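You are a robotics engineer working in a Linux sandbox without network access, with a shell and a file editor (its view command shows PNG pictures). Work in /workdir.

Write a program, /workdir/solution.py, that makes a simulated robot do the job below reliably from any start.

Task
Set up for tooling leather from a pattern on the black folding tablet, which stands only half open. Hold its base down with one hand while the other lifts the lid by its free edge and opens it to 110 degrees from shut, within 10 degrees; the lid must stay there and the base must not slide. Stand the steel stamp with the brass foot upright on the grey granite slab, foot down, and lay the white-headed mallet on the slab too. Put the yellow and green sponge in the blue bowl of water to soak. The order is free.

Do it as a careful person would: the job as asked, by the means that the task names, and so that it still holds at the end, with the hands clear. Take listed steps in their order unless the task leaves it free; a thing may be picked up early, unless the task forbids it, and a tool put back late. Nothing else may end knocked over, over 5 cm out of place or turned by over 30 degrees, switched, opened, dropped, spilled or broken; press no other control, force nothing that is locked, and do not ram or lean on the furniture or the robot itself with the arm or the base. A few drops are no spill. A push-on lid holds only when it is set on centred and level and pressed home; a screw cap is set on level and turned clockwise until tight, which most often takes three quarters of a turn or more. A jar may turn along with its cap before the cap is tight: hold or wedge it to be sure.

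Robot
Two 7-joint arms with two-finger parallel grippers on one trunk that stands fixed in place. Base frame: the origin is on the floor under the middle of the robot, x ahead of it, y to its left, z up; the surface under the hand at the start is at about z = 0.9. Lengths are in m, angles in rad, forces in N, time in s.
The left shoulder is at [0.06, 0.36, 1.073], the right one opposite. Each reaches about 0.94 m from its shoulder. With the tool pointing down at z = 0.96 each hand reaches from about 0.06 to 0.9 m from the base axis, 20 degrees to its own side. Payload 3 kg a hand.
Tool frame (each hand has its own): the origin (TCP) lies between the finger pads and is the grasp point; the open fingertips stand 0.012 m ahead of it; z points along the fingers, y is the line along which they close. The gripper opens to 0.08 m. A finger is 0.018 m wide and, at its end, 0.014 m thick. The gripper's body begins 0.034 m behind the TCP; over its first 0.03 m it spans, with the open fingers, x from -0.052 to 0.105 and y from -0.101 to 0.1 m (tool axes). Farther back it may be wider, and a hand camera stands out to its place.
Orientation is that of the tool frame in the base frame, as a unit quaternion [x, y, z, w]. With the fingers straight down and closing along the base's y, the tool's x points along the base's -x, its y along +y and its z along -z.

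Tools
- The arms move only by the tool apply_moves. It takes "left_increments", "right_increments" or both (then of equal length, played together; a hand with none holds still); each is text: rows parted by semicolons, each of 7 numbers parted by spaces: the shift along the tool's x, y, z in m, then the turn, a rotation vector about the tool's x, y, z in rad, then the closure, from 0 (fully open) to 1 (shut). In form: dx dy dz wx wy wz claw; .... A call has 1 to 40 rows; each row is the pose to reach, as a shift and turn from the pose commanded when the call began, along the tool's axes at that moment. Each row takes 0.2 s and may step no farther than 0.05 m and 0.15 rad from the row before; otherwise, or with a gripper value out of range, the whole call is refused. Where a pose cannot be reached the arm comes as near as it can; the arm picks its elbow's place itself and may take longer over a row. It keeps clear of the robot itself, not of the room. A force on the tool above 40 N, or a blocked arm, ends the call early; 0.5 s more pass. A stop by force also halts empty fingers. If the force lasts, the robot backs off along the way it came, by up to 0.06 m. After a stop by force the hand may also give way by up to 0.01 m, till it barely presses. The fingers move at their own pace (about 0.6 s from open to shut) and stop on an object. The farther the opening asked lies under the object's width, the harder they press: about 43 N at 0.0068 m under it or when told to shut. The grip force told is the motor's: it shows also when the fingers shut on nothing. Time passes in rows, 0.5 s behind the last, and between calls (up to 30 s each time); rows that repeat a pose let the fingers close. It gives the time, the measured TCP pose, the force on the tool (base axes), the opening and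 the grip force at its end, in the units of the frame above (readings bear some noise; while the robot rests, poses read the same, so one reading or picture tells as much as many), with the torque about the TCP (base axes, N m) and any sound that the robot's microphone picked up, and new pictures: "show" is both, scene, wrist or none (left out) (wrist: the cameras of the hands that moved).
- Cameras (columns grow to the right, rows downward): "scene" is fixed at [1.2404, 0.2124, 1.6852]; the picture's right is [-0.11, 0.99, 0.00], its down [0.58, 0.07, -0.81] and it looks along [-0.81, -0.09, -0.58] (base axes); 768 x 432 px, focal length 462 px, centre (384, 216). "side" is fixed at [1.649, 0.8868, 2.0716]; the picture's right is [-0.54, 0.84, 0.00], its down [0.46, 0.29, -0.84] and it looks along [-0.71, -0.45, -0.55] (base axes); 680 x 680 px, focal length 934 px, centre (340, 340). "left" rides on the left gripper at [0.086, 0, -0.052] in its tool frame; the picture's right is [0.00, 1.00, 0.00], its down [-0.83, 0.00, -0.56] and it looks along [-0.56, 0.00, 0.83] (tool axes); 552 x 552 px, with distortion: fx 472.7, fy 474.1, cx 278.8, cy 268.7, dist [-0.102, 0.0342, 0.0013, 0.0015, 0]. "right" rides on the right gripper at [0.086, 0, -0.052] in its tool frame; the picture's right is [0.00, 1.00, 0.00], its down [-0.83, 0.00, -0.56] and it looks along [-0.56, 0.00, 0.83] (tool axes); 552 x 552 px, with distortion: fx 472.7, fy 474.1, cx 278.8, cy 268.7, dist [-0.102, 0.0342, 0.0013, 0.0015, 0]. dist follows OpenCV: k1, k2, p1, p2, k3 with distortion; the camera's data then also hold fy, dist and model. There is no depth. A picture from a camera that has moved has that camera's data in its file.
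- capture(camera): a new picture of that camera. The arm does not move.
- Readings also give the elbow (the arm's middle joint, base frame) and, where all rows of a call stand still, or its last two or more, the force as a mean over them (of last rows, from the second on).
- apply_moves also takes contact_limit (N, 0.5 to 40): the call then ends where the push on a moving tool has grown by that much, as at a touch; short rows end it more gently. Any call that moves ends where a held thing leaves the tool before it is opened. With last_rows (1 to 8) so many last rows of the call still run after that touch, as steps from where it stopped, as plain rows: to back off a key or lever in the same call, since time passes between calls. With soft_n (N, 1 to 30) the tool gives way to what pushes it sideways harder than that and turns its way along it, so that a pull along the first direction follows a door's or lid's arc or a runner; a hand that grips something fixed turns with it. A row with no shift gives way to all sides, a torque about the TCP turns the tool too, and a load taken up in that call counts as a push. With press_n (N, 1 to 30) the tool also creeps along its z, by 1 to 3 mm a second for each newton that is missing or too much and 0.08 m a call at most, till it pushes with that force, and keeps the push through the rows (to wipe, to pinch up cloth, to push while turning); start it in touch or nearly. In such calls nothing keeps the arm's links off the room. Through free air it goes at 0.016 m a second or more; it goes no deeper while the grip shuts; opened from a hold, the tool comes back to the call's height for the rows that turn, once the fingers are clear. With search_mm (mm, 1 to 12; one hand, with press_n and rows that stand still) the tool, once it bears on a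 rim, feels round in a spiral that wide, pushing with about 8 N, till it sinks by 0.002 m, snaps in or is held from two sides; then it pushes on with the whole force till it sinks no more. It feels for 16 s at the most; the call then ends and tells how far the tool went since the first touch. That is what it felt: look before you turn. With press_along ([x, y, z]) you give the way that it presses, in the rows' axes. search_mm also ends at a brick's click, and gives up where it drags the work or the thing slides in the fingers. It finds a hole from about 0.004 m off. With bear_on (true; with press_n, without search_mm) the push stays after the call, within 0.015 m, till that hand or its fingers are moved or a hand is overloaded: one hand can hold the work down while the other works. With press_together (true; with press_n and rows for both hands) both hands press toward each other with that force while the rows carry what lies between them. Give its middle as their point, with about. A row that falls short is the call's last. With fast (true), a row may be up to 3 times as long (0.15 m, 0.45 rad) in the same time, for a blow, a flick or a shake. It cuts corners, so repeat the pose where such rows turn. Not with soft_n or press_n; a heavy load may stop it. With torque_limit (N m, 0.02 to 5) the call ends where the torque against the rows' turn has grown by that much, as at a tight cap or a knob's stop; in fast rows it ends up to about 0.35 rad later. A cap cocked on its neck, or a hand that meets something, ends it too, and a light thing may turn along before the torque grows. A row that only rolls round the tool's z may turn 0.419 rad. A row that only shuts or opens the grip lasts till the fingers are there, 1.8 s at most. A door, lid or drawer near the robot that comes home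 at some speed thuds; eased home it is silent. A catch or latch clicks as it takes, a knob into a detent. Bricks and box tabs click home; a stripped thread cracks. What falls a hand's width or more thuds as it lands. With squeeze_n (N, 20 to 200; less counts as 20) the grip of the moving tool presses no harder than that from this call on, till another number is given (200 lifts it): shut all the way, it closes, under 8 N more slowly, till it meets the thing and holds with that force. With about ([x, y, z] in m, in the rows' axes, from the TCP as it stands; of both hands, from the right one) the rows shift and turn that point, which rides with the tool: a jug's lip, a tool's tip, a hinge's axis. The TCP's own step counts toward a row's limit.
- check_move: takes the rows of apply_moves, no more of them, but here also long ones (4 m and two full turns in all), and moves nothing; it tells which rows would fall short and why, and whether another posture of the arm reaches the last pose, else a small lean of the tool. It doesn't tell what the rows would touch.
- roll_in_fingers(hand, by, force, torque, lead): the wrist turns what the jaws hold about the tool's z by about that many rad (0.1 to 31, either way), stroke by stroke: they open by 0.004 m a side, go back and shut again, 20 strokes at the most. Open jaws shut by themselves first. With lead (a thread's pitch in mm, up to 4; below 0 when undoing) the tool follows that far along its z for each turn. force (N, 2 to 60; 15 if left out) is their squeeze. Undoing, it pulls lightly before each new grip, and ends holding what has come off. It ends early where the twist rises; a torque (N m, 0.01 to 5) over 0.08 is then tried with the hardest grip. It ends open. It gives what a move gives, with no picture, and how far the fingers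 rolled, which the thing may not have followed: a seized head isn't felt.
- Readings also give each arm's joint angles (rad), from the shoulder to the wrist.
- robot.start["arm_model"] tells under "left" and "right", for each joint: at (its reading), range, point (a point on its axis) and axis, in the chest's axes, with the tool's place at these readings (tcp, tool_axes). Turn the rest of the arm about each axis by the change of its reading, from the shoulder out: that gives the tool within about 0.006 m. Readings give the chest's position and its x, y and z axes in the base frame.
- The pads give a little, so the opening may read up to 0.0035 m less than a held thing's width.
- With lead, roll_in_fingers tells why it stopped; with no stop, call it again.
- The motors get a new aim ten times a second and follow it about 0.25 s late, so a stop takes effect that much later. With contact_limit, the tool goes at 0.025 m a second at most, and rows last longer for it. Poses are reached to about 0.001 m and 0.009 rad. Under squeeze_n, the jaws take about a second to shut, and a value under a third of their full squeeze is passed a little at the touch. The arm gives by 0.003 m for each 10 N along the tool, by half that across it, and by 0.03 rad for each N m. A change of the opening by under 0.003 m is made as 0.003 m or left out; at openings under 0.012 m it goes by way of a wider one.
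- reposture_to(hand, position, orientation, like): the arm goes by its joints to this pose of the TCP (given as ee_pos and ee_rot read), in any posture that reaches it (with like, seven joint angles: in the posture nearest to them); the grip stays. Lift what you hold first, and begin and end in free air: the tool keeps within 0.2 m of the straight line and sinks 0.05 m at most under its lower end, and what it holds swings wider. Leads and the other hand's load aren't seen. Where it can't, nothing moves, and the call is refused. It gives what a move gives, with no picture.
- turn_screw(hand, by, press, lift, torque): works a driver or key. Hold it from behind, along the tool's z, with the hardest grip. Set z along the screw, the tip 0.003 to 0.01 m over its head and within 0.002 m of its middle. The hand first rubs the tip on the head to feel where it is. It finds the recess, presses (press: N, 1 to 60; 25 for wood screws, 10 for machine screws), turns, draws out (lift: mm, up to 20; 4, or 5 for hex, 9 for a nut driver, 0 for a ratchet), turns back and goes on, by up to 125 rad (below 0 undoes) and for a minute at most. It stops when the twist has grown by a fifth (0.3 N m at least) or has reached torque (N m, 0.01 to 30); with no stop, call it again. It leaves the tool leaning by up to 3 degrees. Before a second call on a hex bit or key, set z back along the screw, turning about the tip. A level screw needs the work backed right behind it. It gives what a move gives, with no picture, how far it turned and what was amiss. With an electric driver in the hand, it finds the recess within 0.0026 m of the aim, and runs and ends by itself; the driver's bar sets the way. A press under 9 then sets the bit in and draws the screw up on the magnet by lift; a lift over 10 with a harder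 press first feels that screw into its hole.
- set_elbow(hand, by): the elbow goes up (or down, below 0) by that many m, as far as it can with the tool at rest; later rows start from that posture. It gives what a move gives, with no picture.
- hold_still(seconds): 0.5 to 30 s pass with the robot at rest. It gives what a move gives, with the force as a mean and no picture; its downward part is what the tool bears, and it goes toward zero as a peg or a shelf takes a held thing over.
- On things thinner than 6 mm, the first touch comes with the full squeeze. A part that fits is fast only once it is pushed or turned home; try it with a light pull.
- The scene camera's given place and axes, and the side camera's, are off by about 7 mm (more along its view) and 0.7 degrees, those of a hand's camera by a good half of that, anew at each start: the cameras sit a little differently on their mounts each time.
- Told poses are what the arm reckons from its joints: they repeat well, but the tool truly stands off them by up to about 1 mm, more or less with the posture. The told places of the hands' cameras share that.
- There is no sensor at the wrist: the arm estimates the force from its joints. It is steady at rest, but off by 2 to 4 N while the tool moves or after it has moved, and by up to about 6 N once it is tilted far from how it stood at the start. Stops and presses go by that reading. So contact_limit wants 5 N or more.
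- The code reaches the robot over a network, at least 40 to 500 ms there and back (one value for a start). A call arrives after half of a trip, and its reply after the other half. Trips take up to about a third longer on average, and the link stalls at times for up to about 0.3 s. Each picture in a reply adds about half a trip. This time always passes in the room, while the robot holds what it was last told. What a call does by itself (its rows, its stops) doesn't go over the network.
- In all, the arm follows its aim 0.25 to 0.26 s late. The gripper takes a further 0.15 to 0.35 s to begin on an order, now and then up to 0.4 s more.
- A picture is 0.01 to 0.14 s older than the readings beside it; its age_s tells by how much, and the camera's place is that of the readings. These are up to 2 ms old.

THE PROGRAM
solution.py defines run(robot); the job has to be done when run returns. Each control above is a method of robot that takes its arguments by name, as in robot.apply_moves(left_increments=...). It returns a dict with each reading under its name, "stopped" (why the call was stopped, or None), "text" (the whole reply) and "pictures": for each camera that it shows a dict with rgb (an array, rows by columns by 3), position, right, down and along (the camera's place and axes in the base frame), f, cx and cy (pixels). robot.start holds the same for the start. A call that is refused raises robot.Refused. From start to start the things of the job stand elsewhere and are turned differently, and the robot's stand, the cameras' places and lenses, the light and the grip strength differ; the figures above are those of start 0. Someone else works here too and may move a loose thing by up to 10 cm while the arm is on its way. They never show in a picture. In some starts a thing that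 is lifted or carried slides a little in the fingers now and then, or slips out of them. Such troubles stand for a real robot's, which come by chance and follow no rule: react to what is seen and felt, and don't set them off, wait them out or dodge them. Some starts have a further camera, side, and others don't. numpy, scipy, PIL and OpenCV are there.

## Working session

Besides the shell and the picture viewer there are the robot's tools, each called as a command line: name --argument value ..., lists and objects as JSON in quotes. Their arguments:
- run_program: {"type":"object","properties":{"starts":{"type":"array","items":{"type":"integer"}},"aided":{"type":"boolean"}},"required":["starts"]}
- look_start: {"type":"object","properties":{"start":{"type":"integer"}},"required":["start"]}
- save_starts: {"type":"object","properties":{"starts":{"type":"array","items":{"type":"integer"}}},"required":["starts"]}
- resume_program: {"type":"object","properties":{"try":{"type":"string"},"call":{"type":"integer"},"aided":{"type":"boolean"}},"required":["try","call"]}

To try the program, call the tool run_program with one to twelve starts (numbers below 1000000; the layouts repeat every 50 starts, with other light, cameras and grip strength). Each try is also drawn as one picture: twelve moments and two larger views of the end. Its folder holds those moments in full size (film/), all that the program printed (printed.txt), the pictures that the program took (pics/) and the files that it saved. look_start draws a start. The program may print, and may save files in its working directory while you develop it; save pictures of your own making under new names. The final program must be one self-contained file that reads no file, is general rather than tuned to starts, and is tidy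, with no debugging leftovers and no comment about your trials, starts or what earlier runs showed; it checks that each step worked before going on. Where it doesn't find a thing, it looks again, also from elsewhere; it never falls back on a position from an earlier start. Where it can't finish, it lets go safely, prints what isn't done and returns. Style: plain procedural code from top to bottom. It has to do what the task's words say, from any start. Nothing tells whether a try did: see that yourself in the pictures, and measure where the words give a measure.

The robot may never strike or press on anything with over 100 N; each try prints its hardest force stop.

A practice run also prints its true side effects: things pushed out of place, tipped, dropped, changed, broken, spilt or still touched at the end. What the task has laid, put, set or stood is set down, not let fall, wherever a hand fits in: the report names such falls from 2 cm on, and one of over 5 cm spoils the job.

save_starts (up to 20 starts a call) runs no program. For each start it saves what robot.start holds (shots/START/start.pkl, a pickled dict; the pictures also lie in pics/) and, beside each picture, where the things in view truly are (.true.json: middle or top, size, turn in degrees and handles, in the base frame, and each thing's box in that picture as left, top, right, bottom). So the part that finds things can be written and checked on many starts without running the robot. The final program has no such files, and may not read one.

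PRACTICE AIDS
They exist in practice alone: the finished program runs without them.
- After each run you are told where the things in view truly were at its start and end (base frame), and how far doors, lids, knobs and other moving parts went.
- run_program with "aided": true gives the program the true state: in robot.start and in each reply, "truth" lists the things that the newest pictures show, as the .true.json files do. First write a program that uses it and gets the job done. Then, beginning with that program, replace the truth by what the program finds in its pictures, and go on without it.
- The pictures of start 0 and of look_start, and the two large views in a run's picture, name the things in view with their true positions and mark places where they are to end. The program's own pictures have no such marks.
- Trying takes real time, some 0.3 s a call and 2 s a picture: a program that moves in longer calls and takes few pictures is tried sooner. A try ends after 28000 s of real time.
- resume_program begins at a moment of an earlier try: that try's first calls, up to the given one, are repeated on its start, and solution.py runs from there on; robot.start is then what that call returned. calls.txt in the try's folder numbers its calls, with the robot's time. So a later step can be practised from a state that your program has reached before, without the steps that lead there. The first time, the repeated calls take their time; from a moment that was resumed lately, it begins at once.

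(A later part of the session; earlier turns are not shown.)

```bash
cd /workdir/dev; cat src/10_shapes.py src/20_vision.py
```

```text
"""Set up for tooling leather: stamp and mallet onto the slab, sponge into the bowl, tablet open.

The hand cameras survey the table and are calibrated on their own pictures.  Simple solids are
fitted to the outlines of the things; whatever else stands there becomes a map of clutter.
Every arm motion is tried on a model of the arm against these before it is made.
"""
import cv2
import numpy as np
from scipy import ndimage
from scipy.optimize import least_squares
from scipy.spatial.transform import Rotation

HANDS = ("left", "right")
TABLE_Z = 0.9
X, Y, Z = np.eye(3)


# ---------------------------------------------------------------- geometry

def frame(position=(0, 0, 0), turn=(0, 0, 0)):
    """A 4 x 4 pose from a position and a rotation vector."""
    pose = np.eye(4)
    pose[:3, :3] = Rotation.from_rotvec(turn).as_matrix()
    pose[:3, 3] = position
    return pose


def place(pose, points):
    """Points given in the frame of a pose (or of several poses), in the outer frame."""
    return points @ np.swapaxes(pose[..., :3, :3], -1, -2) + pose[..., None, :3, 3]


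def heading(pose):
    return np.arctan2(pose[1, 0], pose[0, 0])


def level_across(direction):
    """The level unit vector to the left of a direction."""
    across = np.cross(Z, direction)
    return across / np.linalg.norm(across)


def ramp(value, zero, one):
    return np.clip((value - zero) / (one - zero), 0, 1)


# ---------------------------------------------------------------- the things

def part(centre, half, corner, colour, turn=(0, 0, 0), taper=1.0):
    """A prism with rounded corners along its z; taper scales its lower end."""
    angles = np.radians(np.linspace(0, 90, 6) + np.arange(4)[:, None] * 90).ravel()
    signs = np.repeat([[1, 1], [-1, 1], [-1, -1], [1, -1]], 6, axis=0)
    rim = signs * (np.array(half[:2]) - corner) + corner * np.c_[np.cos(angles), np.sin(angles)]
    points = np.r_[np.c_[rim, np.full(24, half[2])], np.c_[rim * taper, np.full(24, -half[2])]]
    return {"pose": frame(centre, turn), "half": np.array(half), "corner": corner,
            "colour": colour, "points": points}


def rod(centre, radius, length, colour, turn=(0, 0, 0), taper=1.0):
    return part(centre, (radius, radius, length / 2), radius, colour, turn, taper)


HINGE = np.array([-0.099, 0.0, 0.021])      # in the tablet's frame, whose x points to its front
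LID_LENGTH = 0.229
SLAB_HALF = np.array([0.14, 0.105])
SLAB_TOP = TABLE_Z + 0.04
SPONGE_HALF = np.array([0.0465, 0.0315, 0.016])
SPONGE_AFLOAT = TABLE_Z + 0.042             # the height of the sponge's middle in the bowl

PARTS = {
    "tablet": [part((0, 0, 0.006), (0.109, 0.139, 0.006), 0.012, "black"),
               part((LID_LENGTH / 2, 0, 0), (LID_LENGTH / 2, 0.134, 0.005), 0.018, "black")],
    "slab": [part((0, 0, 0.039), (*SLAB_HALF, 0.001), 0.002, "grey"),
             part((0, 0, 0.019), (*SLAB_HALF, 0.019), 0.002, None)],
    "bowl": [rod((0, 0, 0.0285), 0.0655, 0.057, "blue", taper=0.66)],
    "sponge": [part((0, 0, 0), SPONGE_HALF, 0.009, "sponge")],
    "mallet": [rod((0, 0, 0), 0.025, 0.09, "cream", X * np.pi / 2),
               rod((0.085, 0, 0), 0.013, 0.12, "handle", Y * np.pi / 2, taper=0.7),
               rod((0.1925, 0, 0), 0.013, 0.095, "handle", Y * np.pi / 2)],
    "stamp": [rod((0, 0, 0.005), 0.0163, 0.01, "brass"),
              rod((0, 0, 0.052), 0.0075, 0.084, None),
              rod((0, 0, 0.0965), 0.009, 0.005, "white")],
}

# The ways in which each thing can rest on a level top, the usual one first.
RESTS = {
    "tablet": [frame()],
    "slab": [frame()],
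    "bowl": [frame()],
    "sponge": [frame(Z * SPONGE_HALF[2]), frame(Z * SPONGE_HALF[1], X * np.pi / 2)],
    "mallet": [frame(Z * 0.025, Y * 0.053)],
    "stamp": [frame(), frame(Z * 0.017, Y * (np.pi / 2 + 0.095))],
}
GOAL = {"mallet": "slab", "stamp": "slab", "sponge": "bowl"}


def lid_frame(angle):
    """The lid in the tablet's frame: x runs from the hinge to the free edge."""
    return frame(HINGE, -Y * angle)


def solids(thing):
    """Each part of a thing with its pose in the base frame."""
    pieces = [dict(piece, colour="wet sponge") if thing.get("wet") else piece for piece in PARTS[thing["name"]]]
    poses = [thing["pose"]] * len(pieces)
    if thing["name"] == "tablet":
        poses[1] = thing["pose"] @ lid_frame(thing["lid"])
    return [(pose @ piece["pose"], piece) for pose, piece in zip(poses, pieces)]


def distance_to(thing, points):
    """Signed distance from points to the surface of a thing."""
    nearest = np.inf
    for pose, piece in solids(thing):
        out = np.abs((points - pose[:3, 3]) @ pose[:3, :3]) - piece["half"]
        u, v, w = out[..., 0] + piece["corner"], out[..., 1] + piece["corner"], out[..., 2]
        side = np.hypot(np.maximum(u, 0), np.maximum(v, 0)) + np.minimum(np.maximum(u, v), 0) - piece["corner"]
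        nearest = np.minimum(nearest, np.hypot(np.maximum(side, 0), np.maximum(w, 0))
                             + np.minimum(np.maximum(side, w), 0))
    return nearest


# ---------------------------------------------------------------- pictures

MAP_CORNER = np.array([0.1, -0.9])
MAP_SIZE = np.array([1.0, 1.75])


def map_points(cell, z):
    """A level grid of points over the work area."""
    xs, ys = (MAP_CORNER[k] + np.arange(int(MAP_SIZE[k] / cell)) * cell for k in (0, 1))
    return np.stack(np.broadcast_arrays(xs[:, None], ys[None, :], z), axis=-1)


def project(view, points):
    """Pixels (column, row) of points; those behind the camera fall far outside the picture."""
    local = (points - view["pose"][:3, 3]) @ view["pose"][:3, :3]
    depth = np.maximum(local[..., 2], 1e-3)
    x, y = local[..., 0] / depth, local[..., 1] / depth
    k1, k2, p1, p2, k3 = view["dist"]
    r2 = np.minimum(x * x + y * y, 1.5)
    gain = 1 + r2 * (k1 + r2 * (k2 + r2 * k3))
    return np.stack([x * gain + 2 * p1 * x * y + p2 * (r2 + 2 * x * x),
                     y * gain + p1 * (r2 + 2 * y * y) + 2 * p2 * x * y], axis=-1) * view["focal"] + view["centre"]


def sample(image, pixels):
    """Values of an image at a two-dimensional array of pixels; zero outside the picture."""
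    return cv2.remap(image, np.clip(pixels, -9, 9999).astype(np.float32), None, cv2.INTER_LINEAR)


def fill_hull(mask, pixels, value):
    cv2.fillConvexPoly(mask, cv2.convexHull(np.clip(pixels, -5000, 5000).round().astype(np.int32)), value)


def told_view(reading, hand):
    """A hand camera's picture with its place as the robot tells it."""
    picture = reading["pictures"][hand]
    axes = np.stack([picture["right"], picture["down"], picture["along"]], axis=1)
    smooth = np.log(cv2.GaussianBlur(picture["rgb"].astype(np.float32), (0, 0), 1.0) + 6)
    red, blue = smooth[..., 0] - smooth[..., 1], smooth[..., 2] - smooth[..., 1]
    return {"hand": hand, "pose": frame(picture["position"], Rotation.from_matrix(axes).as_rotvec()),
            "focal": np.array([picture["f"], picture.get("fy", picture["f"])]),
            "centre": np.array([picture["cx"], picture["cy"]]),
            "dist": picture.get("dist", np.zeros(5)), "rgb": picture["rgb"],
            "tones": np.stack([red, -blue - 0.7 * red, smooth[..., 1]], axis=-1),
            "tool": tool_pose(reading, hand), "opening": reading[hand + "_gripper_width"]}


def tool_pose(reading, hand):
    return frame(reading[hand + "_ee_pos"], Rotation.from_quat(reading[hand + "_ee_rot"]).as_rotvec())


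def past_fingers(view, margin):
    """1 where the camera sees past its own fingers."""
    mask = np.ones(view["rgb"].shape[:2], np.float32)
    for side in (-1, 1):
        corners = np.array([[x, side * (view["opening"] / 2 + y), z] for x in (-0.011, 0.011)
                            for y, z in ((-0.001, 0.013), (0.016, 0.013), (-0.001, -0.035), (0.032, -0.035))])
        fill_hull(mask, project(view, place(view["tool"], corners)), 0)
    return cv2.erode(mask, np.ones((margin, margin)))


def wood_tones(view):
    """Redness, yellowness and brightness of the pixels that look like the table's wood."""
    tones = view["tones"][::4, ::4].reshape(-1, 3)
    return tones[(tones[:, 0] > 0.18) & (np.abs(tones[:, 1]) < 0.15)]


def finish_view(view, camera):
    """The view with its camera's calibration applied and its tones taken against the table's wood."""
    wood = wood_tones(view)
    light = np.median(wood[:, 2]) if len(wood) > 2000 else camera["wood"][2]
    return dict(view, pose=view["pose"] @ camera["offset"], valid=past_fingers(view, 11),
                tones=view["tones"] - np.float32([*camera["wood"][:2], light]))


def colourless(red, yellow):
    return ramp(red, -0.12, -0.22) * ramp(red, -0.52, -0.42) * ramp(yellow, 0.25, 0.15)


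# How well tones (redness, yellowness, lightness) match each colour, from 0 to 1.
COLOURS = {
    "wood": lambda r, y, l: ramp(r, -0.22, -0.16) * ramp(y - 0.3 * np.maximum(r, 0), 0.15, 0.09) * ramp(l, 0.7, 0.5),
    "black": lambda r, y, l: np.maximum(colourless(r, y) * ramp(l, 0.5, 0.1),
                                        ramp(r, -0.3, -0.4) * ramp(y, 0.15, 0.05) * ramp(l, -0.5, -0.7)),
    "grey": lambda r, y, l: colourless(r, y) * ramp(l, -0.7, -0.1),
    "white": lambda r, y, l: ramp(l, 0.6, 0.95) * ramp(r, -0.1, -0.18) * ramp(y, 0.35, 0.25),
    "pale": lambda r, y, l: ramp(l + y, 0.28, 0.4) * ramp(r, -0.22, -0.16),
    "cream": lambda r, y, l: ramp(r, -0.12, -0.19) * ramp(y + 0.15 * l, 0.12, 0.19) * ramp(y, 0.35, 0.27),
    "wet sponge": lambda r, y, l: ramp(r, -0.36, -0.26) * ramp(y, 0.08, 0.16),
    "tan": lambda r, y, l: ramp(r, -0.33, -0.25) * ramp(y, 0.08, 0.14) * ramp(y, 0.5, 0.4),
    "blue": lambda r, y, l: ramp(r, -0.33, -0.47) * ramp(y, 0.45, 0.3),
    "sponge": lambda r, y, l: ramp(y + 0.16 * ramp(r, -0.4, -0.5), 0.3, 0.48) * ramp(r, -0.04, -0.14),
    "brass": lambda r, y, l: ramp(y, 0.12, 0.3) * ramp(r, -0.5, -0.4),
    "handle": lambda r, y, l: ramp(y + 0.15 * l, 0.06, 0.2) * ramp(r, -0.22, -0.14),
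}


def match(colour, tones):
    return COLOURS[colour](*np.moveaxis(tones, -1, 0))


# ---------------------------------------------------------------- calibration

def table_features(view):
    """Features of the picture laid flat on the table: places, rays in the camera, descriptors."""
    cell = 0.0012
    pixels = np.concatenate([project(view, strip) for strip in np.array_split(map_points(cell, TABLE_Z), 10)])
    light = np.ascontiguousarray(view["tones"][..., 2])
    detail = np.clip(128 + 250 * (light - cv2.GaussianBlur(light, (0, 0), 12)), 0, 255).astype(np.uint8)
    flat = sample(detail, pixels)
    mask = cv2.erode((sample(past_fingers(view, 81), pixels) > 0.99).astype(np.uint8), np.ones((15, 15)))
    sift = cv2.SIFT_create(1500, contrastThreshold=0.02)
    upright = {k.pt: cv2.KeyPoint(*k.pt, k.size, 0, k.response, k.octave) for k in sift.detect(flat, mask)}
    keys, descriptors = sift.compute(flat, list(upright.values()))
    if len(keys) < 2:
        return None
    places = np.array([[*(MAP_CORNER + (np.array(k.pt[::-1]) - 0.25) * cell), TABLE_Z] for k in keys])
    return places, (places - view["pose"][:3, 3]) @ view["pose"][:3, :3], descriptors


def calibrate(views):
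    """Each camera's offset on its mount (such that rays to one feature meet) and its colour of wood."""
    features = [table_features(view) for view in views]
    pairs, rays = [], []
    for i, one in enumerate(features):
        for j, other in enumerate(features[:i]):
            if one is None or other is None:
                continue
            good = [a for a, b in cv2.BFMatcher().knnMatch(one[2], other[2], 2) if a.distance < 0.7 * b.distance
                    and np.linalg.norm(one[0][a.queryIdx] - other[0][a.trainIdx]) < 0.06]
            for pair in good[::len(good) // 80 + 1]:
                pairs.append((i, j))
                rays.append((one[1][pair.queryIdx], other[1][pair.trainIdx]))
    if len(pairs) < 150:
        return None
    pairs, rays = np.array(pairs), np.array(rays)
    told = np.array([view["pose"] for view in views])
    which = [HANDS.index(view["hand"]) for view in views]

    def misses(values):
        poses = (told @ np.array([frame(*v) for v in values.reshape(2, 2, 3)])[which])[pairs]
        ways = np.einsum("nkij,nkj->nki", poses[..., :3, :3], rays)
        across = np.cross(ways[:, 0], ways[:, 1])
        gaps = np.sum((poses[:, 1, :3, 3] - poses[:, 0, :3, 3]) * across, axis=1) / np.linalg.norm(across, axis=1)
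        return np.r_[gaps, 0.07 * values]

    values = np.zeros(12)
    for scale in (0.003, 0.0007):
        values = least_squares(misses, values, loss="cauchy", f_scale=scale, x_scale=0.01).x
    if np.median(np.abs(misses(values))) > 0.0012:
        return None
    return {hand: {"offset": frame(*offset),
                   "wood": np.median(np.concatenate([wood_tones(v) for v in views if v["hand"] == hand]), axis=0)}
            for hand, offset in zip(HANDS, values.reshape(2, 2, 3))}


# ---------------------------------------------------------------- finding things

def outline(view, thing):
    """Spots on the outline of a thing in a view: per part, its number and colour, places, pixels and normals."""
    pieces = solids(thing)
    corners = {k: project(view, place(pose, piece["points"])) for k, (pose, piece) in enumerate(pieces)}
    orders = {k: cv2.convexHull(pixels.astype(np.float32), returnPoints=False).ravel()
              for k, pixels in corners.items() if np.abs(pixels).max() < 5000}
    hulls = {k: corners[k][order].astype(np.float32) for k, order in orders.items()}
    found = []
    for k, (pose, piece) in enumerate(pieces):
        if piece["colour"] is None or len(orders.get(k, ())) < 3:
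            continue
        ring = np.r_[orders[k], orders[k][0]]
        edges = np.diff(corners[k][ring], axis=0)
        run = np.r_[0, np.cumsum(np.linalg.norm(edges, axis=1))]
        count = int(np.clip(run[-1] / 5, 24, 100))
        along = (np.arange(count) + 0.5) * run[-1] / count
        spots = np.stack([np.interp(along, run, piece["points"][ring, axis]) for axis in range(3)], axis=1)
        normals = edges[np.searchsorted(run, along) - 1] @ [[0, -1], [1, 0]]
        normals /= np.linalg.norm(normals, axis=1)[:, None]
        pixels = project(view, place(pose, spots))
        free = np.array([all(cv2.pointPolygonTest(hull, (float(u), float(v)), False) < 0
                             for other, hull in hulls.items() if other != k) for u, v in pixels + 2 * normals])
        if free.any():
            found.append((k, piece["colour"], spots[free], pixels[free], normals[free]))
    return found


def edge_profiles(view, colour, pixels, normals, reach):
    """How sharply the colour ends at each step of -reach..reach along the normals, and where that is seen."""
    line = pixels[:, None] + np.arange(-reach - 4, reach + 5)[:, None] * normals[:, None]
    profile = match(colour, sample(view["tones"], line))
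    kernel = np.array([1, 2, 2, 2, 0, -2, -2, -2, -1]) / 7
    ends = ndimage.correlate1d(profile, kernel, axis=1)[:, 4:-4]
    seen = ndimage.minimum_filter1d(sample(view["valid"], line), 9, axis=1)[:, 4:-4] > 0.99
    return ends * seen, seen


def moved(thing, freedom, values):
    """The thing after a small motion.  A freedom is a frame and the amounts it may move and the lid turn."""
    axes, _ = freedom
    result = dict(thing, pose=axes @ frame(values[:3], values[3:6]) @ np.linalg.inv(axes) @ thing["pose"])
    if "lid" in thing:
        result["lid"] = thing["lid"] + values[6]
    return result


def on_a_top(thing):
    """The freedom of a thing that rests on something level."""
    return frame(thing["pose"][:3, 3]), np.array([0.05, 0.05, 0, 0, 0, 0.5, 0.5])


def adrift(thing):
    """The freedom of a thing that may lie any way."""
    return frame(thing["pose"][:3, 3]), np.array([0.05, 0.05, 0.05, 0.4, 0.4, 0.4, 0])


def refine(views, thing, freedom, reaches=(0.012, 0.008, 0.005, 0.003, 0.003)):
    """Fit the outline of a thing to the colour edges in the views, and score the fit."""
    start, values = thing, np.zeros(7)
    free = np.flatnonzero(freedom[1])
    for reach_m in reaches:
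        nudged = [solids(moved(start, freedom, values + 1e-4 * np.eye(7)[k])) for k in free]
        slopes, offsets, weights = [], [], []
        for view in views:
            scale = view["focal"][0] / np.linalg.norm(thing["pose"][:3, 3] - view["pose"][:3, 3])
            reach = int(reach_m * scale) + 2
            for k, colour, spots, pixels, normals in outline(view, thing):
                ends, _ = edge_profiles(view, colour, pixels, normals, reach)
                steps = np.arange(-reach, reach + 1)
                best = np.argmax(ends * (1 - 0.4 * (steps / reach) ** 2), axis=1)
                strength = ends[np.arange(len(best)), best]
                peak = np.maximum(ends - 0.6 * strength[:, None], 0) * (np.abs(steps - steps[best, None]) < 4)
                offset = peak @ steps / (peak.sum(axis=1) + 1e-9) / scale
                offsets.append(offset)
                weights.append(ramp(strength, 0.2, 0.6) / (1 + (2.5 * offset / reach_m) ** 2))
                slopes.append(np.stack([np.sum((project(view, place(pieces[k][0], spots)) - pixels) * normals, axis=1)
                                        for pieces in nudged], axis=1) / scale / 1e-4)
        if not slopes:
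            break
        slope, offset, weight = np.concatenate(slopes), np.concatenate(offsets), np.concatenate(weights)
        prior = (0.003 / freedom[1][free]) ** 2
        values[free] += np.linalg.solve(slope.T @ (slope * weight[:, None]) + np.diag(prior),
                                        slope.T @ (weight * offset) - prior * values[free])
        thing = moved(start, freedom, values)
    return dict(thing, score=fit_score(views, thing))


def fit_score(views, thing):
    """From 0 to 1: the share of the outline, colour by colour, that lies on edges of that colour."""
    tally = {piece["colour"]: np.zeros(2) for _, piece in solids(thing) if piece["colour"]}
    for view in views:
        for _, colour, _, pixels, normals in outline(view, thing):
            ends, seen = edge_profiles(view, colour, pixels, normals, 2)
            tally[colour] += [ramp(ends.max(axis=1), 0.1, 0.6).mean(), seen[:, 2].mean()]
    return np.mean([hit / max(seen, 0.5) for hit, seen in tally.values()])


def colour_map(views, colour, grid):
    """The share of the views in which each point of a grid shows a colour."""
    total, count = 0, 0.3
    for view in views:
        pixels = project(view, grid)
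        valid = sample(view["valid"], pixels)
        total = total + valid * match(colour, sample(view["tones"], pixels))
        count = count + valid
    return total / count


def guesses(views, model, near, count):
    """The poses, level with a model at the origin, at which the views show its colours best within its footprint."""
    cell, name = 0.004, model["name"]
    pieces = [(pose, piece) for pose, piece in solids(model) if piece["colour"]][:1 if name == "tablet" else None]
    prints = [place(pose, piece["points"]) for pose, piece in pieces]
    maps = [colour_map(views, piece["colour"], map_points(cell, 0.7 * points[:, 2].max() + 0.3 * points[:, 2].min()))
            for points, (_, piece) in zip(prints, pieces)]
    half = int(max(np.linalg.norm(points[:, :2], axis=1).max() for points in prints) / cell) + 5
    is_round = name in ("bowl", "stamp") and model["pose"][2, 2] > 0.9
    turns = [0.0] if is_round else np.radians(np.arange(0, 180 if name in ("slab", "sponge") else 360, 6))
    scores = np.zeros((len(turns), *maps[0].shape), np.float32)
    for score, turn in zip(scores, turns):
        for points, colours in zip(prints, maps):
            inside = np.zeros((2 * half + 1, 2 * half + 1), np.float32)
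            fill_hull(inside, place(frame(turn=Z * turn), points)[:, 1::-1] / cell + half, 1)
            around = cv2.dilate(inside, np.ones((7, 7))) - inside
            score += cv2.filter2D(colours, -1, inside / inside.sum() - around / around.sum(),
                                  borderType=cv2.BORDER_CONSTANT)
    grid = map_points(cell, 0)
    scores[:, grid[..., 0] > 0.92] = -9
    if near is not None:
        scores[:, np.linalg.norm(grid[..., :2] - near[0][:2], axis=-1) > near[1]] = -9
    poses = []
    for _ in range(count):
        t, i, j = np.unravel_index(np.argmax(scores), scores.shape)
        poses.append(frame(grid[i, j], Z * turns[t]) @ model["pose"])
        scores[np.cos(np.array(turns) - turns[t]) > 0.7, max(i - 6, 0):i + 7, max(j - 6, 0):j + 7] = -9
    return poses


def in_sight(view, point, margin):
    pixel = project(view, point)
    return np.all(pixel > -margin) and np.all(pixel < np.array(view["valid"].shape[::-1]) + margin)


def unhidden(views, thing, things):
    """The views in which a thing is not behind the tablet's lid."""
    if thing["name"] == "tablet" or "tablet" not in things:
        return views
    sights = [np.linspace(thing["pose"][:3, 3] + 0.015 * Z, view["pose"][:3, 3], 80)[4:] for view in views]
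    return [view for view, sight in zip(views, sights) if distance_to(things["tablet"], sight).min() > 0.004]


def search(views, models, things, near=None):
    """The best fit of any of the models anywhere in the views, or within near = (point, radius)."""
    fits = []
    for model in models:
        for pose in guesses(views, model, near, 4):
            thing = dict(model, pose=pose)
            seeing = [view for view in unhidden(views, thing, things) if in_sight(view, pose[:3, 3], 60)]
            fits.append(refine(seeing, thing, on_a_top(thing)))
    return max(fits, key=lambda fit: fit["score"])
```

```bash
cd /workdir/dev; cat src/30_clutter.py src/40_arm.py
```

```text
# ---------------------------------------------------------------- clutter

CLUTTER_CELL = 0.006
CLUTTER_LEVELS = 46


def past_things(view, things):
    """1 where the camera sees past its fingers and past all the known things."""
    mask = np.ones_like(view["valid"])
    for thing in things.values():
        for pose, piece in solids(thing):
            pixels = project(view, place(pose, piece["points"]))
            if np.abs(pixels).max() < 5000:
                fill_hull(mask, pixels, 0)
    return view["valid"] * cv2.erode(mask, np.ones((13, 13)))


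def map_clutter(views, things):
    """Distances to whatever else stands on the table, and the cells that show bare wood.

    Space is carved away wherever a camera sees through it to the table's wood or a broad white sheet.
    """
    views = [dict(view, valid=past_things(view, things)) for view in views]
    grid = map_points(CLUTTER_CELL, TABLE_Z)
    taken = np.min([distance_to(thing, grid + 0.005 * Z) for thing in things.values()], axis=0) < 0.012
    patches, _ = ndimage.label(ndimage.binary_opening((colour_map(views, "wood", grid) > 0.2) | taken, np.ones((3, 3))))
    table = patches == np.argmax(np.bincount(patches[patches > 0]))
    within_edges = np.zeros(table.shape, np.uint8)
    fill_hull(within_edges, cv2.boxPoints(cv2.minAreaRect(np.argwhere(table & ~taken)[:, ::-1].astype(np.int32))), 1)
    sheet = ndimage.binary_opening(colour_map(views, "white", grid) > 0.6, np.ones((4, 4)))
    ground = (table | ndimage.binary_dilation(sheet, np.ones((5, 5)))).astype(np.float32)

    carved = np.zeros((*table.shape, CLUTTER_LEVELS), bool)
    covered = np.zeros_like(carved)
    for view in views:
        open_ground = cv2.blur(np.maximum(match("wood", view["tones"]), match("white", view["tones"])), (7, 7))
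        open_ground = cv2.morphologyEx(open_ground, cv2.MORPH_OPEN, np.ones((15, 15)))
        eye = view["pose"][:3, 3]
        for level in range(CLUTTER_LEVELS):
            points = grid + Z * level * CLUTTER_CELL
            pixels = project(view, points)
            behind = eye + (points - eye) * (eye[2] - TABLE_Z) / (eye[2] - points[..., 2:])
            on_ground = sample(ground, (behind[..., 1::-1] - MAP_CORNER[::-1]) / CLUTTER_CELL) > 0.5
            seen = sample(view["valid"], pixels) > 0.99
            carved[..., level] |= seen & on_ground & (sample(open_ground, pixels) > 0.5)
            covered[..., level] |= seen
    solid = covered & ~carved
    footprint = solid[..., 0] & ~taken & ndimage.binary_erosion(within_edges, np.ones((9, 9)))
    height = ndimage.grey_opening(solid.sum(axis=-1) * footprint, (3, 3))
    # A broad patch that has the wood's hue but is paler counts as a flat thing.
    pale = ndimage.binary_opening(colour_map(views, "pale", grid + 0.01 * Z) > 0.5, np.ones((6, 6)))
    height = np.maximum(height, 3 * (pale & (within_edges > 0)))
    filled = np.arange(CLUTTER_LEVELS) < height[..., None]
    filled[0, 0, 0] = True
    distance = (ndimage.distance_transform_edt(~filled) - ndimage.distance_transform_edt(filled)) * CLUTTER_CELL
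    return {"distance": distance.astype(np.float32), "height": height * CLUTTER_CELL,
            "bare": table & (height == 0) & ((colour_map(views, "wood", grid) > 0.4) | taken)}


def read_map(grid, points):
    """Values of a map of the clutter at points; beyond its borders, those at the border."""
    index = (points - [*MAP_CORNER, TABLE_Z])[..., :grid.ndim] / CLUTTER_CELL
    return ndimage.map_coordinates(grid, np.moveaxis(index, -1, 0), order=1, mode="nearest", output=float)


# ---------------------------------------------------------------- the arm's model
# An aim is a tool pose as six numbers: its place, the tilt of the fingers from straight down
# (a level rotation vector) and its yaw, unwound to suit the wrist.  Paths run straight between aims.

DOWN = np.diag([-1.0, 1.0, -1.0])
SIDE = {"left": 1, "right": -1}
OTHER = {"left": "right", "right": "left"}

# Balls (x, y, z, radius) that make up the gripper's body in the tool frame.
BODY_BALLS = np.array([[x, y, z, 0.02] for x in (-0.012, 0.012) for y in np.linspace(-0.084, 0.084, 7)
                       for z in (-0.054, -0.085)]
                      + [[-0.034, y, z, 0.02] for y in (-0.008, 0.008) for z in (-0.054, -0.08)]
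                      + [[0.05, 0, -0.07, 0.018], [0.088, 0, -0.057, 0.024]])
WRIST_BALLS = np.array([[0, 0, z, 0.052] for z in (-0.135, -0.175, -0.215, -0.25)]
                       + [[-0.045, y, -0.128, 0.032] for y in (-0.045, 0.045)])
HAND_BULK = np.array([[0, y, -0.066, 0.048] for y in (-0.06, 0, 0.06)]
                     + [[0.08, 0, -0.06, 0.035], [0, 0, -0.015, 0.035]])

# The forearm reaches round the wrist on its inner side: its balls lie so far back from the wrist and so far aside.
FOREARM_BALLS = [(0, 0), (0, 0.04), (0, 0.078), (0.055, 0.07), (0.11, 0.056), (0.165, 0.036),
                 (0.07, 0.02), (0.14, 0.005), (0.215, 0.005), (0.27, 0), (0.325, 0)]


def finger_balls(opening):
    return np.array([[0, side * (opening / 2 + y), z, radius] for side in (-1, 1) for y, z, radius in
                     ((0.007, 0.003, 0.009), (0.009, -0.01, 0.01), (0.013, -0.024, 0.013))])


def read_arm(start, hand):
    """The joints' axes and the tool's pose in the base frame, at the start."""
    model = start["arm_model"][hand]
    chest = frame(start["chest position"], Rotation.from_matrix(np.transpose(start["chest axes"])).as_rotvec())
    axes = np.array(model["axis"]) @ chest[:3, :3].T
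    return {"side": SIDE[hand], "at": np.array(model["at"]), "range": np.array(model["range"]),
            "points": place(chest, np.array(model["point"])), "axes": axes / np.linalg.norm(axes, axis=1)[:, None],
            "tool": chest @ frame(model["tcp"], Rotation.from_matrix(np.transpose(model["tool_axes"])).as_rotvec())}


def arm_chain(arm, joints):
    """Points on the joints' axes, the axes and the tool pose for each row of joint angles."""
    link = np.tile(np.eye(4), (len(joints), 1, 1))
    points, axes = [], []
    for point, axis, angle in zip(arm["points"], arm["axes"], (joints - arm["at"]).T):
        points.append(link[:, :3, :3] @ point + link[:, :3, 3])
        axes.append(link[:, :3, :3] @ axis)
        link[:, :3, :3] = link[:, :3, :3] @ Rotation.from_rotvec(np.outer(angle, axis)).as_matrix()
        link[:, :3, 3] = points[-1] - link[:, :3, :3] @ point
    return np.stack(points, axis=1), np.stack(axes, axis=1), link @ arm["tool"]


def arm_balls(arm, joints):
    """Centres and radii of the balls that make up the arm down to the wrist, and the tool poses."""
    points, axes, tools = arm_chain(arm, joints)
    shoulder, upper, elbow, wrist = (points[:, k] for k in (0, 2, 3, 4))
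    backward = axes[:, 4] * np.sign(np.sum(axes[:, 4] * (elbow - wrist), axis=1))[:, None]
    balls = [((shoulder + upper) / 2, 0.07), (upper, 0.065)]
    balls += [(elbow + aside * axes[:, 3], 0.065) for aside in (-0.05, 0.05)]
    balls += [(wrist + back * backward - arm["side"] * aside * axes[:, 5], 0.058) for back, aside in FOREARM_BALLS]
    centres = np.concatenate([np.stack([c for c, _ in balls], axis=1), place(tools, WRIST_BALLS[:, :3])], axis=1)
    return centres, np.r_[[r for _, r in balls], WRIST_BALLS[:, 3]], tools


def arm_bulk(arm, joints):
    """Balls that roughly hold the whole arm with its hand."""
    centres, radii, tools = arm_balls(arm, joints)
    return np.concatenate([centres, place(tools, HAND_BULK[:, :3])], axis=1), np.r_[radii, HAND_BULK[:, 3]]


def gap_between(one, other):
    """The gap between each row of one set of balls and all the balls of another."""
    centres = other[0].reshape(-1, 3)
    radii = np.resize(other[1], len(centres))
    return np.min([(np.linalg.norm(one[0] - c, axis=-1) - one[1]).min(axis=-1) - r for c, r in zip(centres, radii)], axis=0)


def aim_poses(aims):
    flat = np.reshape(aims, (-1, 6))
    turns = Rotation.from_rotvec(flat[:, 3:] * [1, 1, 0]) * Rotation.from_rotvec(flat[:, 3:] * Z)
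    poses = np.tile(np.eye(4), (len(flat), 1, 1))
    poses[:, :3, :3], poses[:, :3, 3] = turns.as_matrix() @ DOWN, flat[:, :3]
    return poses.reshape(*np.shape(aims)[:-1], 4, 4)


def pose_aims(arm, poses, roll=None):
    """Aims for tool poses, with the yaw that brings the last joint nearest to roll (or to mid-range)."""
    flat = np.reshape(poses, (-1, 4, 4))
    across = np.cross(-Z, flat[:, :3, 2])
    sine = np.linalg.norm(across, axis=1)[:, None]
    tilt = across / (sine + 1e-12) * np.arctan2(sine, -flat[:, 2:3, 2])
    level = Rotation.from_rotvec(-tilt).as_matrix() @ flat[:, :3, :3] @ DOWN
    out = flat[:, :3, 3] - 0.2 * flat[:, :3, 2] - arm["points"][0]
    middle = np.arctan2(out[:, 1], out[:, 0]) + arm["side"] * (arm["range"][6].mean() if roll is None else roll)
    yaw = middle + (np.arctan2(level[:, 1, 0], level[:, 0, 0]) - middle + np.pi) % (2 * np.pi) - np.pi
    return np.c_[flat[:, :3, 3], tilt[:, :2], yaw].reshape(*np.shape(poses)[:-2], 6)


def aims_for(cell, hand, poses):
    return pose_aims(cell["arms"][hand], poses)


def joints_now(cell, hand):
    return np.array(cell["reading"][hand + "_joint angles"])


def aim_now(cell, hand):
    return pose_aims(cell["arms"][hand], tool_pose(cell["reading"], hand), joints_now(cell, hand)[6])


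def raised(aims, by):
    return aims + np.multiply.outer(by, [0, 0, 1, 0, 0, 0])


def backed(aims, by):
    """Aims drawn back along the fingers."""
    result = np.array(aims, float)
    result[..., :3] -= by * aim_poses(aims)[..., :3, 2]
    return result


def in_steps(paths, stride, turn):
    """Paths (rows of aims) cut into steps."""
    steps = [paths[:, :1]]
    for k in range(paths.shape[1] - 1):
        change = paths[:, k + 1] - paths[:, k]
        count = int(max(np.linalg.norm(change[:, :3], axis=1).max() / stride,
                        np.linalg.norm(change[:, 3:], axis=1).max() / turn)) + 1
        steps.append(paths[:, k, None] + change[:, None] * (np.arange(1, count + 1) / count)[:, None])
    return np.concatenate(steps, axis=1)


def track(arm, joints, poses):
    """The joint angles with which the arm follows rows of poses by the least motion, and its misses."""
    trail, misses = [], []
    for goal in np.swapaxes(poses, 0, 1):
        for _ in range(3):
            points, axes, tools = arm_chain(arm, joints)
            miss = np.c_[goal[:, :3, 3] - tools[:, :3, 3],
                         0.5 * np.cross(tools[:, :3, :3], goal[:, :3, :3], axis=1).sum(axis=2)]
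            effects = np.concatenate([np.cross(axes, tools[:, None, :3, 3] - points), axes], axis=2)
            normal = np.swapaxes(effects, 1, 2) @ effects + 2e-4 * np.eye(6)
            joints = joints + np.clip((effects @ np.linalg.solve(normal, miss[..., None]))[..., 0], -0.3, 0.3)
            joints[:, 3] = np.maximum(joints[:, 3], 0.6)
        trail.append(joints)
        misses.append(np.linalg.norm(miss, axis=1))
    return np.stack(trail, axis=1), np.stack(misses, axis=1)


def gap_to_things(cell, points, leave_out=()):
    """The distance from points to the table's top and the things on it."""
    gap = points[..., 2] - TABLE_Z
    for name, thing in cell["things"].items():
        if name not in leave_out:
            gap = np.minimum(gap, distance_to(thing, points))
    return gap


def gap_to_clutter(cell, points):
    above = np.maximum(points[..., 2] - TABLE_Z - CLUTTER_CELL * CLUTTER_LEVELS, 0)
    return read_map(cell["clutter"]["distance"], points) + above


def crowding(gaps, room):
    """A cost for coming nearer than room, by the worst and the mean along each path."""
    short = np.maximum(1 - gaps / room, 0) ** 2
    return short.max(axis=1) + 2 * short.mean(axis=1)


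def keeps(gaps, least, under_way):
    """Whether gaps stay above the least allowed; a path under way need only get no worse than it begins."""
    return gaps.min(axis=1) > (np.minimum(least, gaps[:, 0] - 0.004) if under_way else least)


def rehearse(cell, hand, paths, opening, held=None, touched=(), room=0.03, under_way=False):
    """Try paths on the arm's model.  Gives their costs (infinite where they fail) and the joint angles.

    Paths under way begin where the hand is and mind the other arm; for others, the way to the first
    aim only sets the posture.  The held thing is no obstacle; the touched things are none to the fingers.
    """
    arm = cell["arms"][hand]
    lead = in_steps(np.stack([np.tile(aim_now(cell, hand), (len(paths), 1)), paths[:, 0]], axis=1), 0.08, 0.3)
    joints = track(arm, np.tile(joints_now(cell, hand), (len(paths), 1)), aim_poses(lead))[0][:, -1]
    trail, misses = track(arm, joints, aim_poses(in_steps(paths, 0.025, 0.15)))
    slack = np.minimum(trail - arm["range"][:, 0], arm["range"][:, 1] - trail).min(axis=2)
    slack = np.minimum(slack, trail[..., 3] - 0.75)
    good = (misses.max(axis=1) < 0.003) & keeps(slack, 0.04, under_way)
    costs = np.where(good, 0.4 * crowding(slack, 0.45), np.inf)
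    if not good.any():
        return costs, trail
    joints, shape = trail[good].reshape(-1, 7), (good.sum(), -1)
    links, link_radii, tools = arm_balls(arm, joints)
    body = np.concatenate([links, place(tools, BODY_BALLS[:, :3])], axis=1)
    body_radii = np.r_[link_radii + 0.005, BODY_BALLS[:, 3]]
    fingers = finger_balls(opening)
    tips = place(tools, fingers[:, :3])
    body_gap = (gap_to_things(cell, body, (held,)) - body_radii).min(axis=1).reshape(shape)
    tip_gap = (gap_to_things(cell, tips, (held, *touched)) - fingers[:, 3]).min(axis=1).reshape(shape)
    clutter_gap = np.minimum((gap_to_clutter(cell, body) - body_radii).min(axis=1),
                             (gap_to_clutter(cell, tips) - fingers[:, 3]).min(axis=1)).reshape(shape)
    costs[good] += crowding(body_gap, room) + crowding(tip_gap, room / 5) + crowding(clutter_gap, room)
    clear = keeps(body_gap, 0.003, under_way) & keeps(tip_gap, 0, under_way)
    if under_way:
        other = arm_bulk(cell["arms"][OTHER[hand]], joints_now(cell, OTHER[hand])[None])
        arm_gap = gap_between(arm_bulk(arm, joints), other).reshape(shape)
        costs[good] += 2 * crowding(arm_gap, 0.09)
        clear &= keeps(arm_gap, 0.025, under_way)
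    costs[np.flatnonzero(good)[~clear]] = np.inf
    return costs, trail
```

```bash
cd /workdir/dev; cat src/50_moves.py
```

```text
# ---------------------------------------------------------------- moving

FULL_OPENING = 0.08
PARKED_JOINTS = [0.1, -0.63, -0.35, 2.02, -0.2, 1.71, -0.22]


def path_poses(aims, pace):
    """Poses, one per row, along straight legs between aims; slower at the corners."""
    rows = []
    for one, other in zip(aims[:-1], aims[1:]):
        change = other - one
        count = int(1.4 * max(np.linalg.norm(change[:3]) / 0.046, np.linalg.norm(change[3:]) / 0.14) / pace) + 1
        shares = np.arange(1, count + 1) / count
        rows += [one + change * share for share in shares - 0.4 * np.sin(2 * np.pi * shares) / (2 * np.pi)]
    return aim_poses(np.array(rows))


def row_text(cell, hand, poses):
    steps = np.linalg.inv(tool_pose(cell["reading"], hand)) @ poses
    rows = np.c_[steps[:, :3, 3], Rotation.from_matrix(steps[:, :3, :3]).as_rotvec(),
                 np.full(len(steps), 1 - cell["opening"][hand] / FULL_OPENING)]
    return "; ".join(" ".join(f"{value:.5f}" for value in row) for row in rows)


def miss_of(cell, hand, pose):
    """How far a hand is from a pose, in metres at the rim of its body."""
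    miss = np.linalg.inv(pose) @ tool_pose(cell["reading"], hand)
    return max(np.linalg.norm(miss[:3, 3]), 0.12 * Rotation.from_matrix(miss[:3, :3]).magnitude())


def play(cell, rows, **options):
    """Run through rows of poses (by hand).  Gives the reason if the robot stopped early."""
    count = max(len(poses) for poses in rows.values())
    for batch in np.array_split(np.arange(count), -(-count // 22)):
        poses = {hand: rows[hand][np.minimum(batch, len(rows[hand]) - 1)] for hand in rows}
        texts = {hand + "_increments": row_text(cell, hand, poses[hand]) for hand in rows}
        cell["reading"] = cell["robot"].apply_moves(**texts, **options)
        if cell["reading"]["stopped"]:
            return cell["reading"]["stopped"]
        if max(miss_of(cell, hand, poses[hand][-1]) for hand in rows) > 0.03:
            return "it fell short"
    return None


def follow(cell, hand, aims, pace=1.0, **options):
    """Move a hand through aims; anything but arriving is an error.  An arm that was pressing needs a second go."""
    for way, speed in ((aims, pace), (aims[-1:], 0.2)):
        stopped = play(cell, {hand: path_poses([aim_now(cell, hand), *way], speed)}, **options)
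        if miss_of(cell, hand, aim_poses(aims[-1])) < (0.004 if stopped else 0.007):
            return
        if stopped:
            break
    raise RuntimeError(f"the {hand} hand did not arrive: {stopped or 'it fell short'}")


def feel_down(cell, hand, expected, beyond):
    """Lower a hand gently, to beyond under the expected height at the most.  Tells whether it met something.

    A touch that comes early is tried again, since the force reading is rough.
    """
    for _ in range(4):
        start = aim_now(cell, hand)
        depth = max(start[2] - expected + beyond, 0.002)
        rows = aim_poses(raised(start, -np.linspace(0, depth, int(depth / 0.002) + 2)[1:]))
        touched = play(cell, {hand: rows}, contact_limit=6) is not None
        height = aim_now(cell, hand)[2]
        if not touched or height < expected + 0.003 or height > start[2] - 0.0015:
            break
    return touched


def set_opening(cell, hand, opening, **options):
    cell["opening"][hand] = opening
    play(cell, {hand: np.array([tool_pose(cell["reading"], hand)] * 3)}, **options)
    return cell["reading"][hand + "_gripper_width"]


def within_reach(cell, hand, aims):
    """Aims drawn in toward the shoulder where the arm would be stretched."""
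    out = backed(aims, 0.207)[..., :3] - cell["arms"][hand]["points"][0]
    level = np.linalg.norm(out[..., :2], axis=-1, keepdims=True)
    limit = 0.088 + np.sqrt(np.maximum(0.68 ** 2 - out[..., 2:] ** 2, 0.01))
    result = np.array(aims, float)
    result[..., :2] -= out[..., :2] / level * np.maximum(level - limit, 0)
    return result


def plan_travel(cell, hand, goal):
    """The best way for an empty hand to an aim, over whatever stands there: its cost and its aims."""
    start = aim_now(cell, hand)
    paths = []
    for leave, arrive in [(0, 0)] + [(a, b) for a in (0, 1.12, 1.24, 1.34) for b in (1.12, 1.24, 1.34)] + [(1.24, 0)]:
        for back in (0, 0.08):
            corners = [aim if z <= aim[2] else within_reach(cell, hand, raised(backed(aim, back), z - aim[2] - back))
                       for aim, z in ((start, leave), (goal, arrive))]
            paths.append([start, *corners, goal])
    paths = np.array(paths)
    costs = rehearse(cell, hand, paths, cell["opening"][hand], room=0.06, under_way=True)[0]
    costs += 0.5 * np.linalg.norm(np.diff(paths[..., :3], axis=1), axis=2).sum(axis=1)
    return costs.min(), paths[np.argmin(costs), 1:]


def travel(cell, hand, goal):
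    cost, aims = plan_travel(cell, hand, goal)
    if not np.isfinite(cost):
        raise RuntimeError(f"the {hand} hand has no clear way")
    follow(cell, hand, aims)


def posture(hand, x, y, z, yaw=0, tilt=0):
    """An aim given for the left hand (mirrored for the right) with yaw and backward tilt in degrees."""
    yaw, tilt = SIDE[hand] * np.radians(yaw), np.radians(tilt)
    return np.array([x, SIDE[hand] * y, z, -tilt * np.sin(yaw), tilt * np.cos(yaw), yaw])


def park(cell, hand):
    """Take an empty hand high up to its own side, with the elbow in its usual place."""
    start, goal = aim_now(cell, hand), posture(hand, 0.38, 0.52, 1.3)
    if np.abs(start - goal).max() > 0.05:
        cost, aims = plan_travel(cell, hand, goal)
        if np.isfinite(cost):
            follow(cell, hand, aims)
        else:
            # With no way found, the hand feels its way up, and from there the arm goes by its joints.
            above = within_reach(cell, hand, np.array([*start[:2], goal[2], 0, 0, start[5]]))
            follow(cell, hand, plan_travel(cell, hand, above)[1], 0.3, contact_limit=15)
    if np.abs(joints_now(cell, hand) - PARKED_JOINTS).max() > 0.2:
        cell["reading"] = cell["robot"].reposture_to(hand=hand, position=goal[:3].tolist(), orientation=[0, 1, 0, 0],
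                                                     like=PARKED_JOINTS)
    cell["opening"][hand] = FULL_OPENING


def nearest_hand(cell, name):
    spot = cell["things"][name]["pose"][:3, 3]
    return min(HANDS, key=lambda hand: np.linalg.norm(spot - cell["arms"][hand]["points"][0]))


# ---------------------------------------------------------------- looking

# Postures for the survey: each hand runs through them, the right one half a round behind.
SURVEY = [(0.36, 0.45, 1.36, 0, 21), (0.46, 0.55, 1.325, -70, 2), (0.58, 0.42, 1.275, 0, 20),
          (0.55, 0.12, 1.275, 0, 18), (0.5, 0.23, 1.33, 80, 2), (0.33, 0.1, 1.37, 0, 20)]
SURVEY_ORDER = {"left": (0, 1, 2, 3, 4, 5), "right": (5, 3, 4, 0, 1, 2)}

# The least score of a fit: for a thing that is searched for, and for each thing where it is expected.
GOOD_FIT = 0.55
FAIR_FIT = {"tablet": 0.58, "slab": 0.5, "bowl": 0.5, "sponge": 0.5, "mallet": 0.45, "stamp": 0.35}
WIDE_REACHES = (0.014, 0.014, 0.01, 0.007, 0.004, 0.002, 0.002)


def snapshot(cell, hand):
    cell["reading"] = cell["robot"].hold_still(seconds=0.5)
    return told_view({**cell["reading"], "pictures": cell["robot"].capture(camera=hand)["pictures"]}, hand)


def look(cell, hand):
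    return finish_view(snapshot(cell, hand), cell["cameras"][hand])


def sweep(cell, shift):
    """Pictures from both hands high above the whole work area."""
    views = []
    for stations in zip(*SURVEY_ORDER.values()):
        play(cell, {hand: path_poses([aim_now(cell, hand), posture(hand, *SURVEY[k]) + [*shift, 0, 0, 0, 0]], 1.0)
                    for hand, k in zip(HANDS, stations)})
        views += [snapshot(cell, hand) for hand in HANDS]
    return views


def as_at_first(name):
    """A model of a thing as it is expected at first."""
    return {"name": name, "pose": frame(TABLE_Z * Z) @ RESTS[name][0], **({"lid": np.pi / 3} if name == "tablet" else {})}


def survey(cell):
    """Calibrate the cameras and find the things, sweeping again from elsewhere for any that is missing."""
    raw = [told_view(cell["reading"], hand) for hand in HANDS if hand in cell["reading"]["pictures"]]
    for shift in ((0, 0), (-0.07, 0.05), (0.04, -0.06)):
        raw += sweep(cell, shift)
        cell["cameras"] = calibrate(raw) or cell["cameras"]
        if cell["cameras"] is None:
            continue
        views = [finish_view(view, cell["cameras"][view["hand"]]) for view in raw]
        cell["things"] = {}
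        for name in PARTS:
            fit = search(views, [as_at_first(name)], cell["things"])
            if fit["score"] > GOOD_FIT:
                cell["things"][name] = fit
        if cell["things"]:
            cell["clutter"] = map_clutter(views, cell["things"])
        if len(cell["things"]) == len(PARTS):
            return


def shift_of(one, other):
    """How far the farthest spot of a thing lies from its surface in another fit."""
    return max(distance_to(other, place(pose, piece["points"])).max() for pose, piece in solids(one))


def is_over(cell, spot, name):
    return name in cell["things"] and distance_to(cell["things"][name], np.array([*spot[:2], TABLE_Z + 0.01])) < 0


def rest_of(thing):
    """The number of the rest that comes nearest to how a thing is turned."""
    return np.argmax([abs(rest[2, :3] @ thing["pose"][2, :3]) for rest in RESTS[thing["name"]]])


def settled(cell, name):
    """A thing come to rest straight below where it is, the way it would rest most readily."""
    thing = cell["things"][name]
    spot, rest = thing["pose"][:3, 3], RESTS[name][rest_of(thing)]
    floor = SLAB_TOP if is_over(cell, spot, "slab") else TABLE_Z
    if name == "sponge" and is_over(cell, spot, "bowl"):
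        floor = SPONGE_AFLOAT - rest[2, 3]
    turn = thing["pose"][:3, :3] @ rest[:3, :3].T
    yaw = np.arctan2(turn[1, 0] - turn[0, 1], turn[0, 0] + turn[1, 1])
    return dict(thing, pose=frame((*spot[:2], floor), Z * yaw) @ rest)


def sponge_soaks(cell, views):
    """Note whether the bowl shows the tan that the sponge takes on in the water.  True if it may stay so."""
    if "bowl" not in cell["things"]:
        return False
    centre = cell["things"]["bowl"]["pose"][:3, 3]
    steps = np.linspace(-0.02, 0.02, 9)
    if colour_map(views, "tan", centre + np.array([[[x, y, 0.055] for x in steps] for y in steps])).mean() < 0.4:
        return False
    sponge = cell["things"].setdefault("sponge", as_at_first("sponge"))
    if not is_over(cell, sponge["pose"][:3, 3], "bowl"):
        sponge["pose"] = frame((*centre[:2], SPONGE_AFLOAT))
    sponge["wet"] = True
    return "sponge" not in cell["fallen"]


def confirm(cell, views, name):
    """Fit a thing anew where it is believed to be.  Tells whether it is there; less strictly after false alarms."""
    thing = cell["things"][name]
    if name == "sponge" and is_over(cell, thing["pose"][:3, 3], "bowl") and sponge_soaks(cell, views):
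        return True
    fit = refine(unhidden(views, thing, cell["things"]), thing, on_a_top(thing), WIDE_REACHES)
    is_there = fit["score"] > FAIR_FIT[name] * (1 - 0.1 * cell["troubles"][name])
    if is_there:
        cell["things"][name] = fit
    return is_there


def views_of(cell, hand, thing):
    """Pictures of a thing's place from up to three sides."""
    point = thing["pose"][:3, 3]
    out = point - cell["arms"][hand]["points"][0]
    views = []
    for yaw in np.arctan2(out[1], out[0]) + np.radians([0, 60, -60, 30, -30, 100, -100]) * SIDE[hand]:
        aim = within_reach(cell, hand, np.array([point[0] - 0.12 * np.cos(yaw), point[1] - 0.12 * np.sin(yaw), 1.25, 0, 0, yaw]))
        if len(views) < 3 and np.isfinite(plan_travel(cell, hand, aim)[0]):
            travel(cell, hand, aim)
            views += unhidden([look(cell, hand)], thing, cell["things"])
    return views


def overview(cell):
    """Pictures of the whole table, from a start with both hands parked."""
    for hand in HANDS:
        park(cell, hand)
    return [finish_view(view, cell["cameras"][view["hand"]]) for view in sweep(cell, (0, 0))]


def find_in(cell, views, name, near=None):
    """Search pictures for a thing in any way that it may have come to rest.  Tells whether it was found."""
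    if name == "sponge" and sponge_soaks(cell, views):
        return True
    known = cell["things"].get(name, as_at_first(name))
    models = []
    for rest in RESTS[name]:
        floors = [TABLE_Z] + [SLAB_TOP] * (name in GOAL) + [SPONGE_AFLOAT - rest[2, 3]] * (name == "sponge")
        models += [dict(known, pose=frame(floor * Z) @ rest) for floor in floors]
    fit = search(views, models, cell["things"], (known["pose"][:3, 3], 0.05) if known.get("wet") else near)
    views = unhidden(views, fit, cell["things"])
    starts = [fit]
    if name == "tablet":
        starts = [dict(fit, lid=angle) for angle in np.radians(np.arange(30, 135, 5))]
    elif name == "sponge":
        starts += [dict(fit, pose=fit["pose"] @ frame(turn=X * roll)) for roll in (-0.7, 0.7)]
    others = [refine(views, start, (adrift if name in GOAL else on_a_top)(fit), WIDE_REACHES) for start in starts]
    other = max(others, key=lambda other: other["score"])
    fit = other if other["score"] > fit["score"] + 0.06 else fit
    if fit["score"] > GOOD_FIT:
        cell["things"][name] = fit
    return fit["score"] > GOOD_FIT


def find_again(cell, name, hand):
    """Look for a thing that is not where it was: first around there, then all over the table."""
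    spot = cell["things"][name]["pose"][:3, 3]
    views = views_of(cell, hand, cell["things"][name])
    if not (views and find_in(cell, views, name, (spot, 0.25))) and not find_in(cell, overview(cell), name):
        raise RuntimeError(f"the {name} is not to be seen")
```

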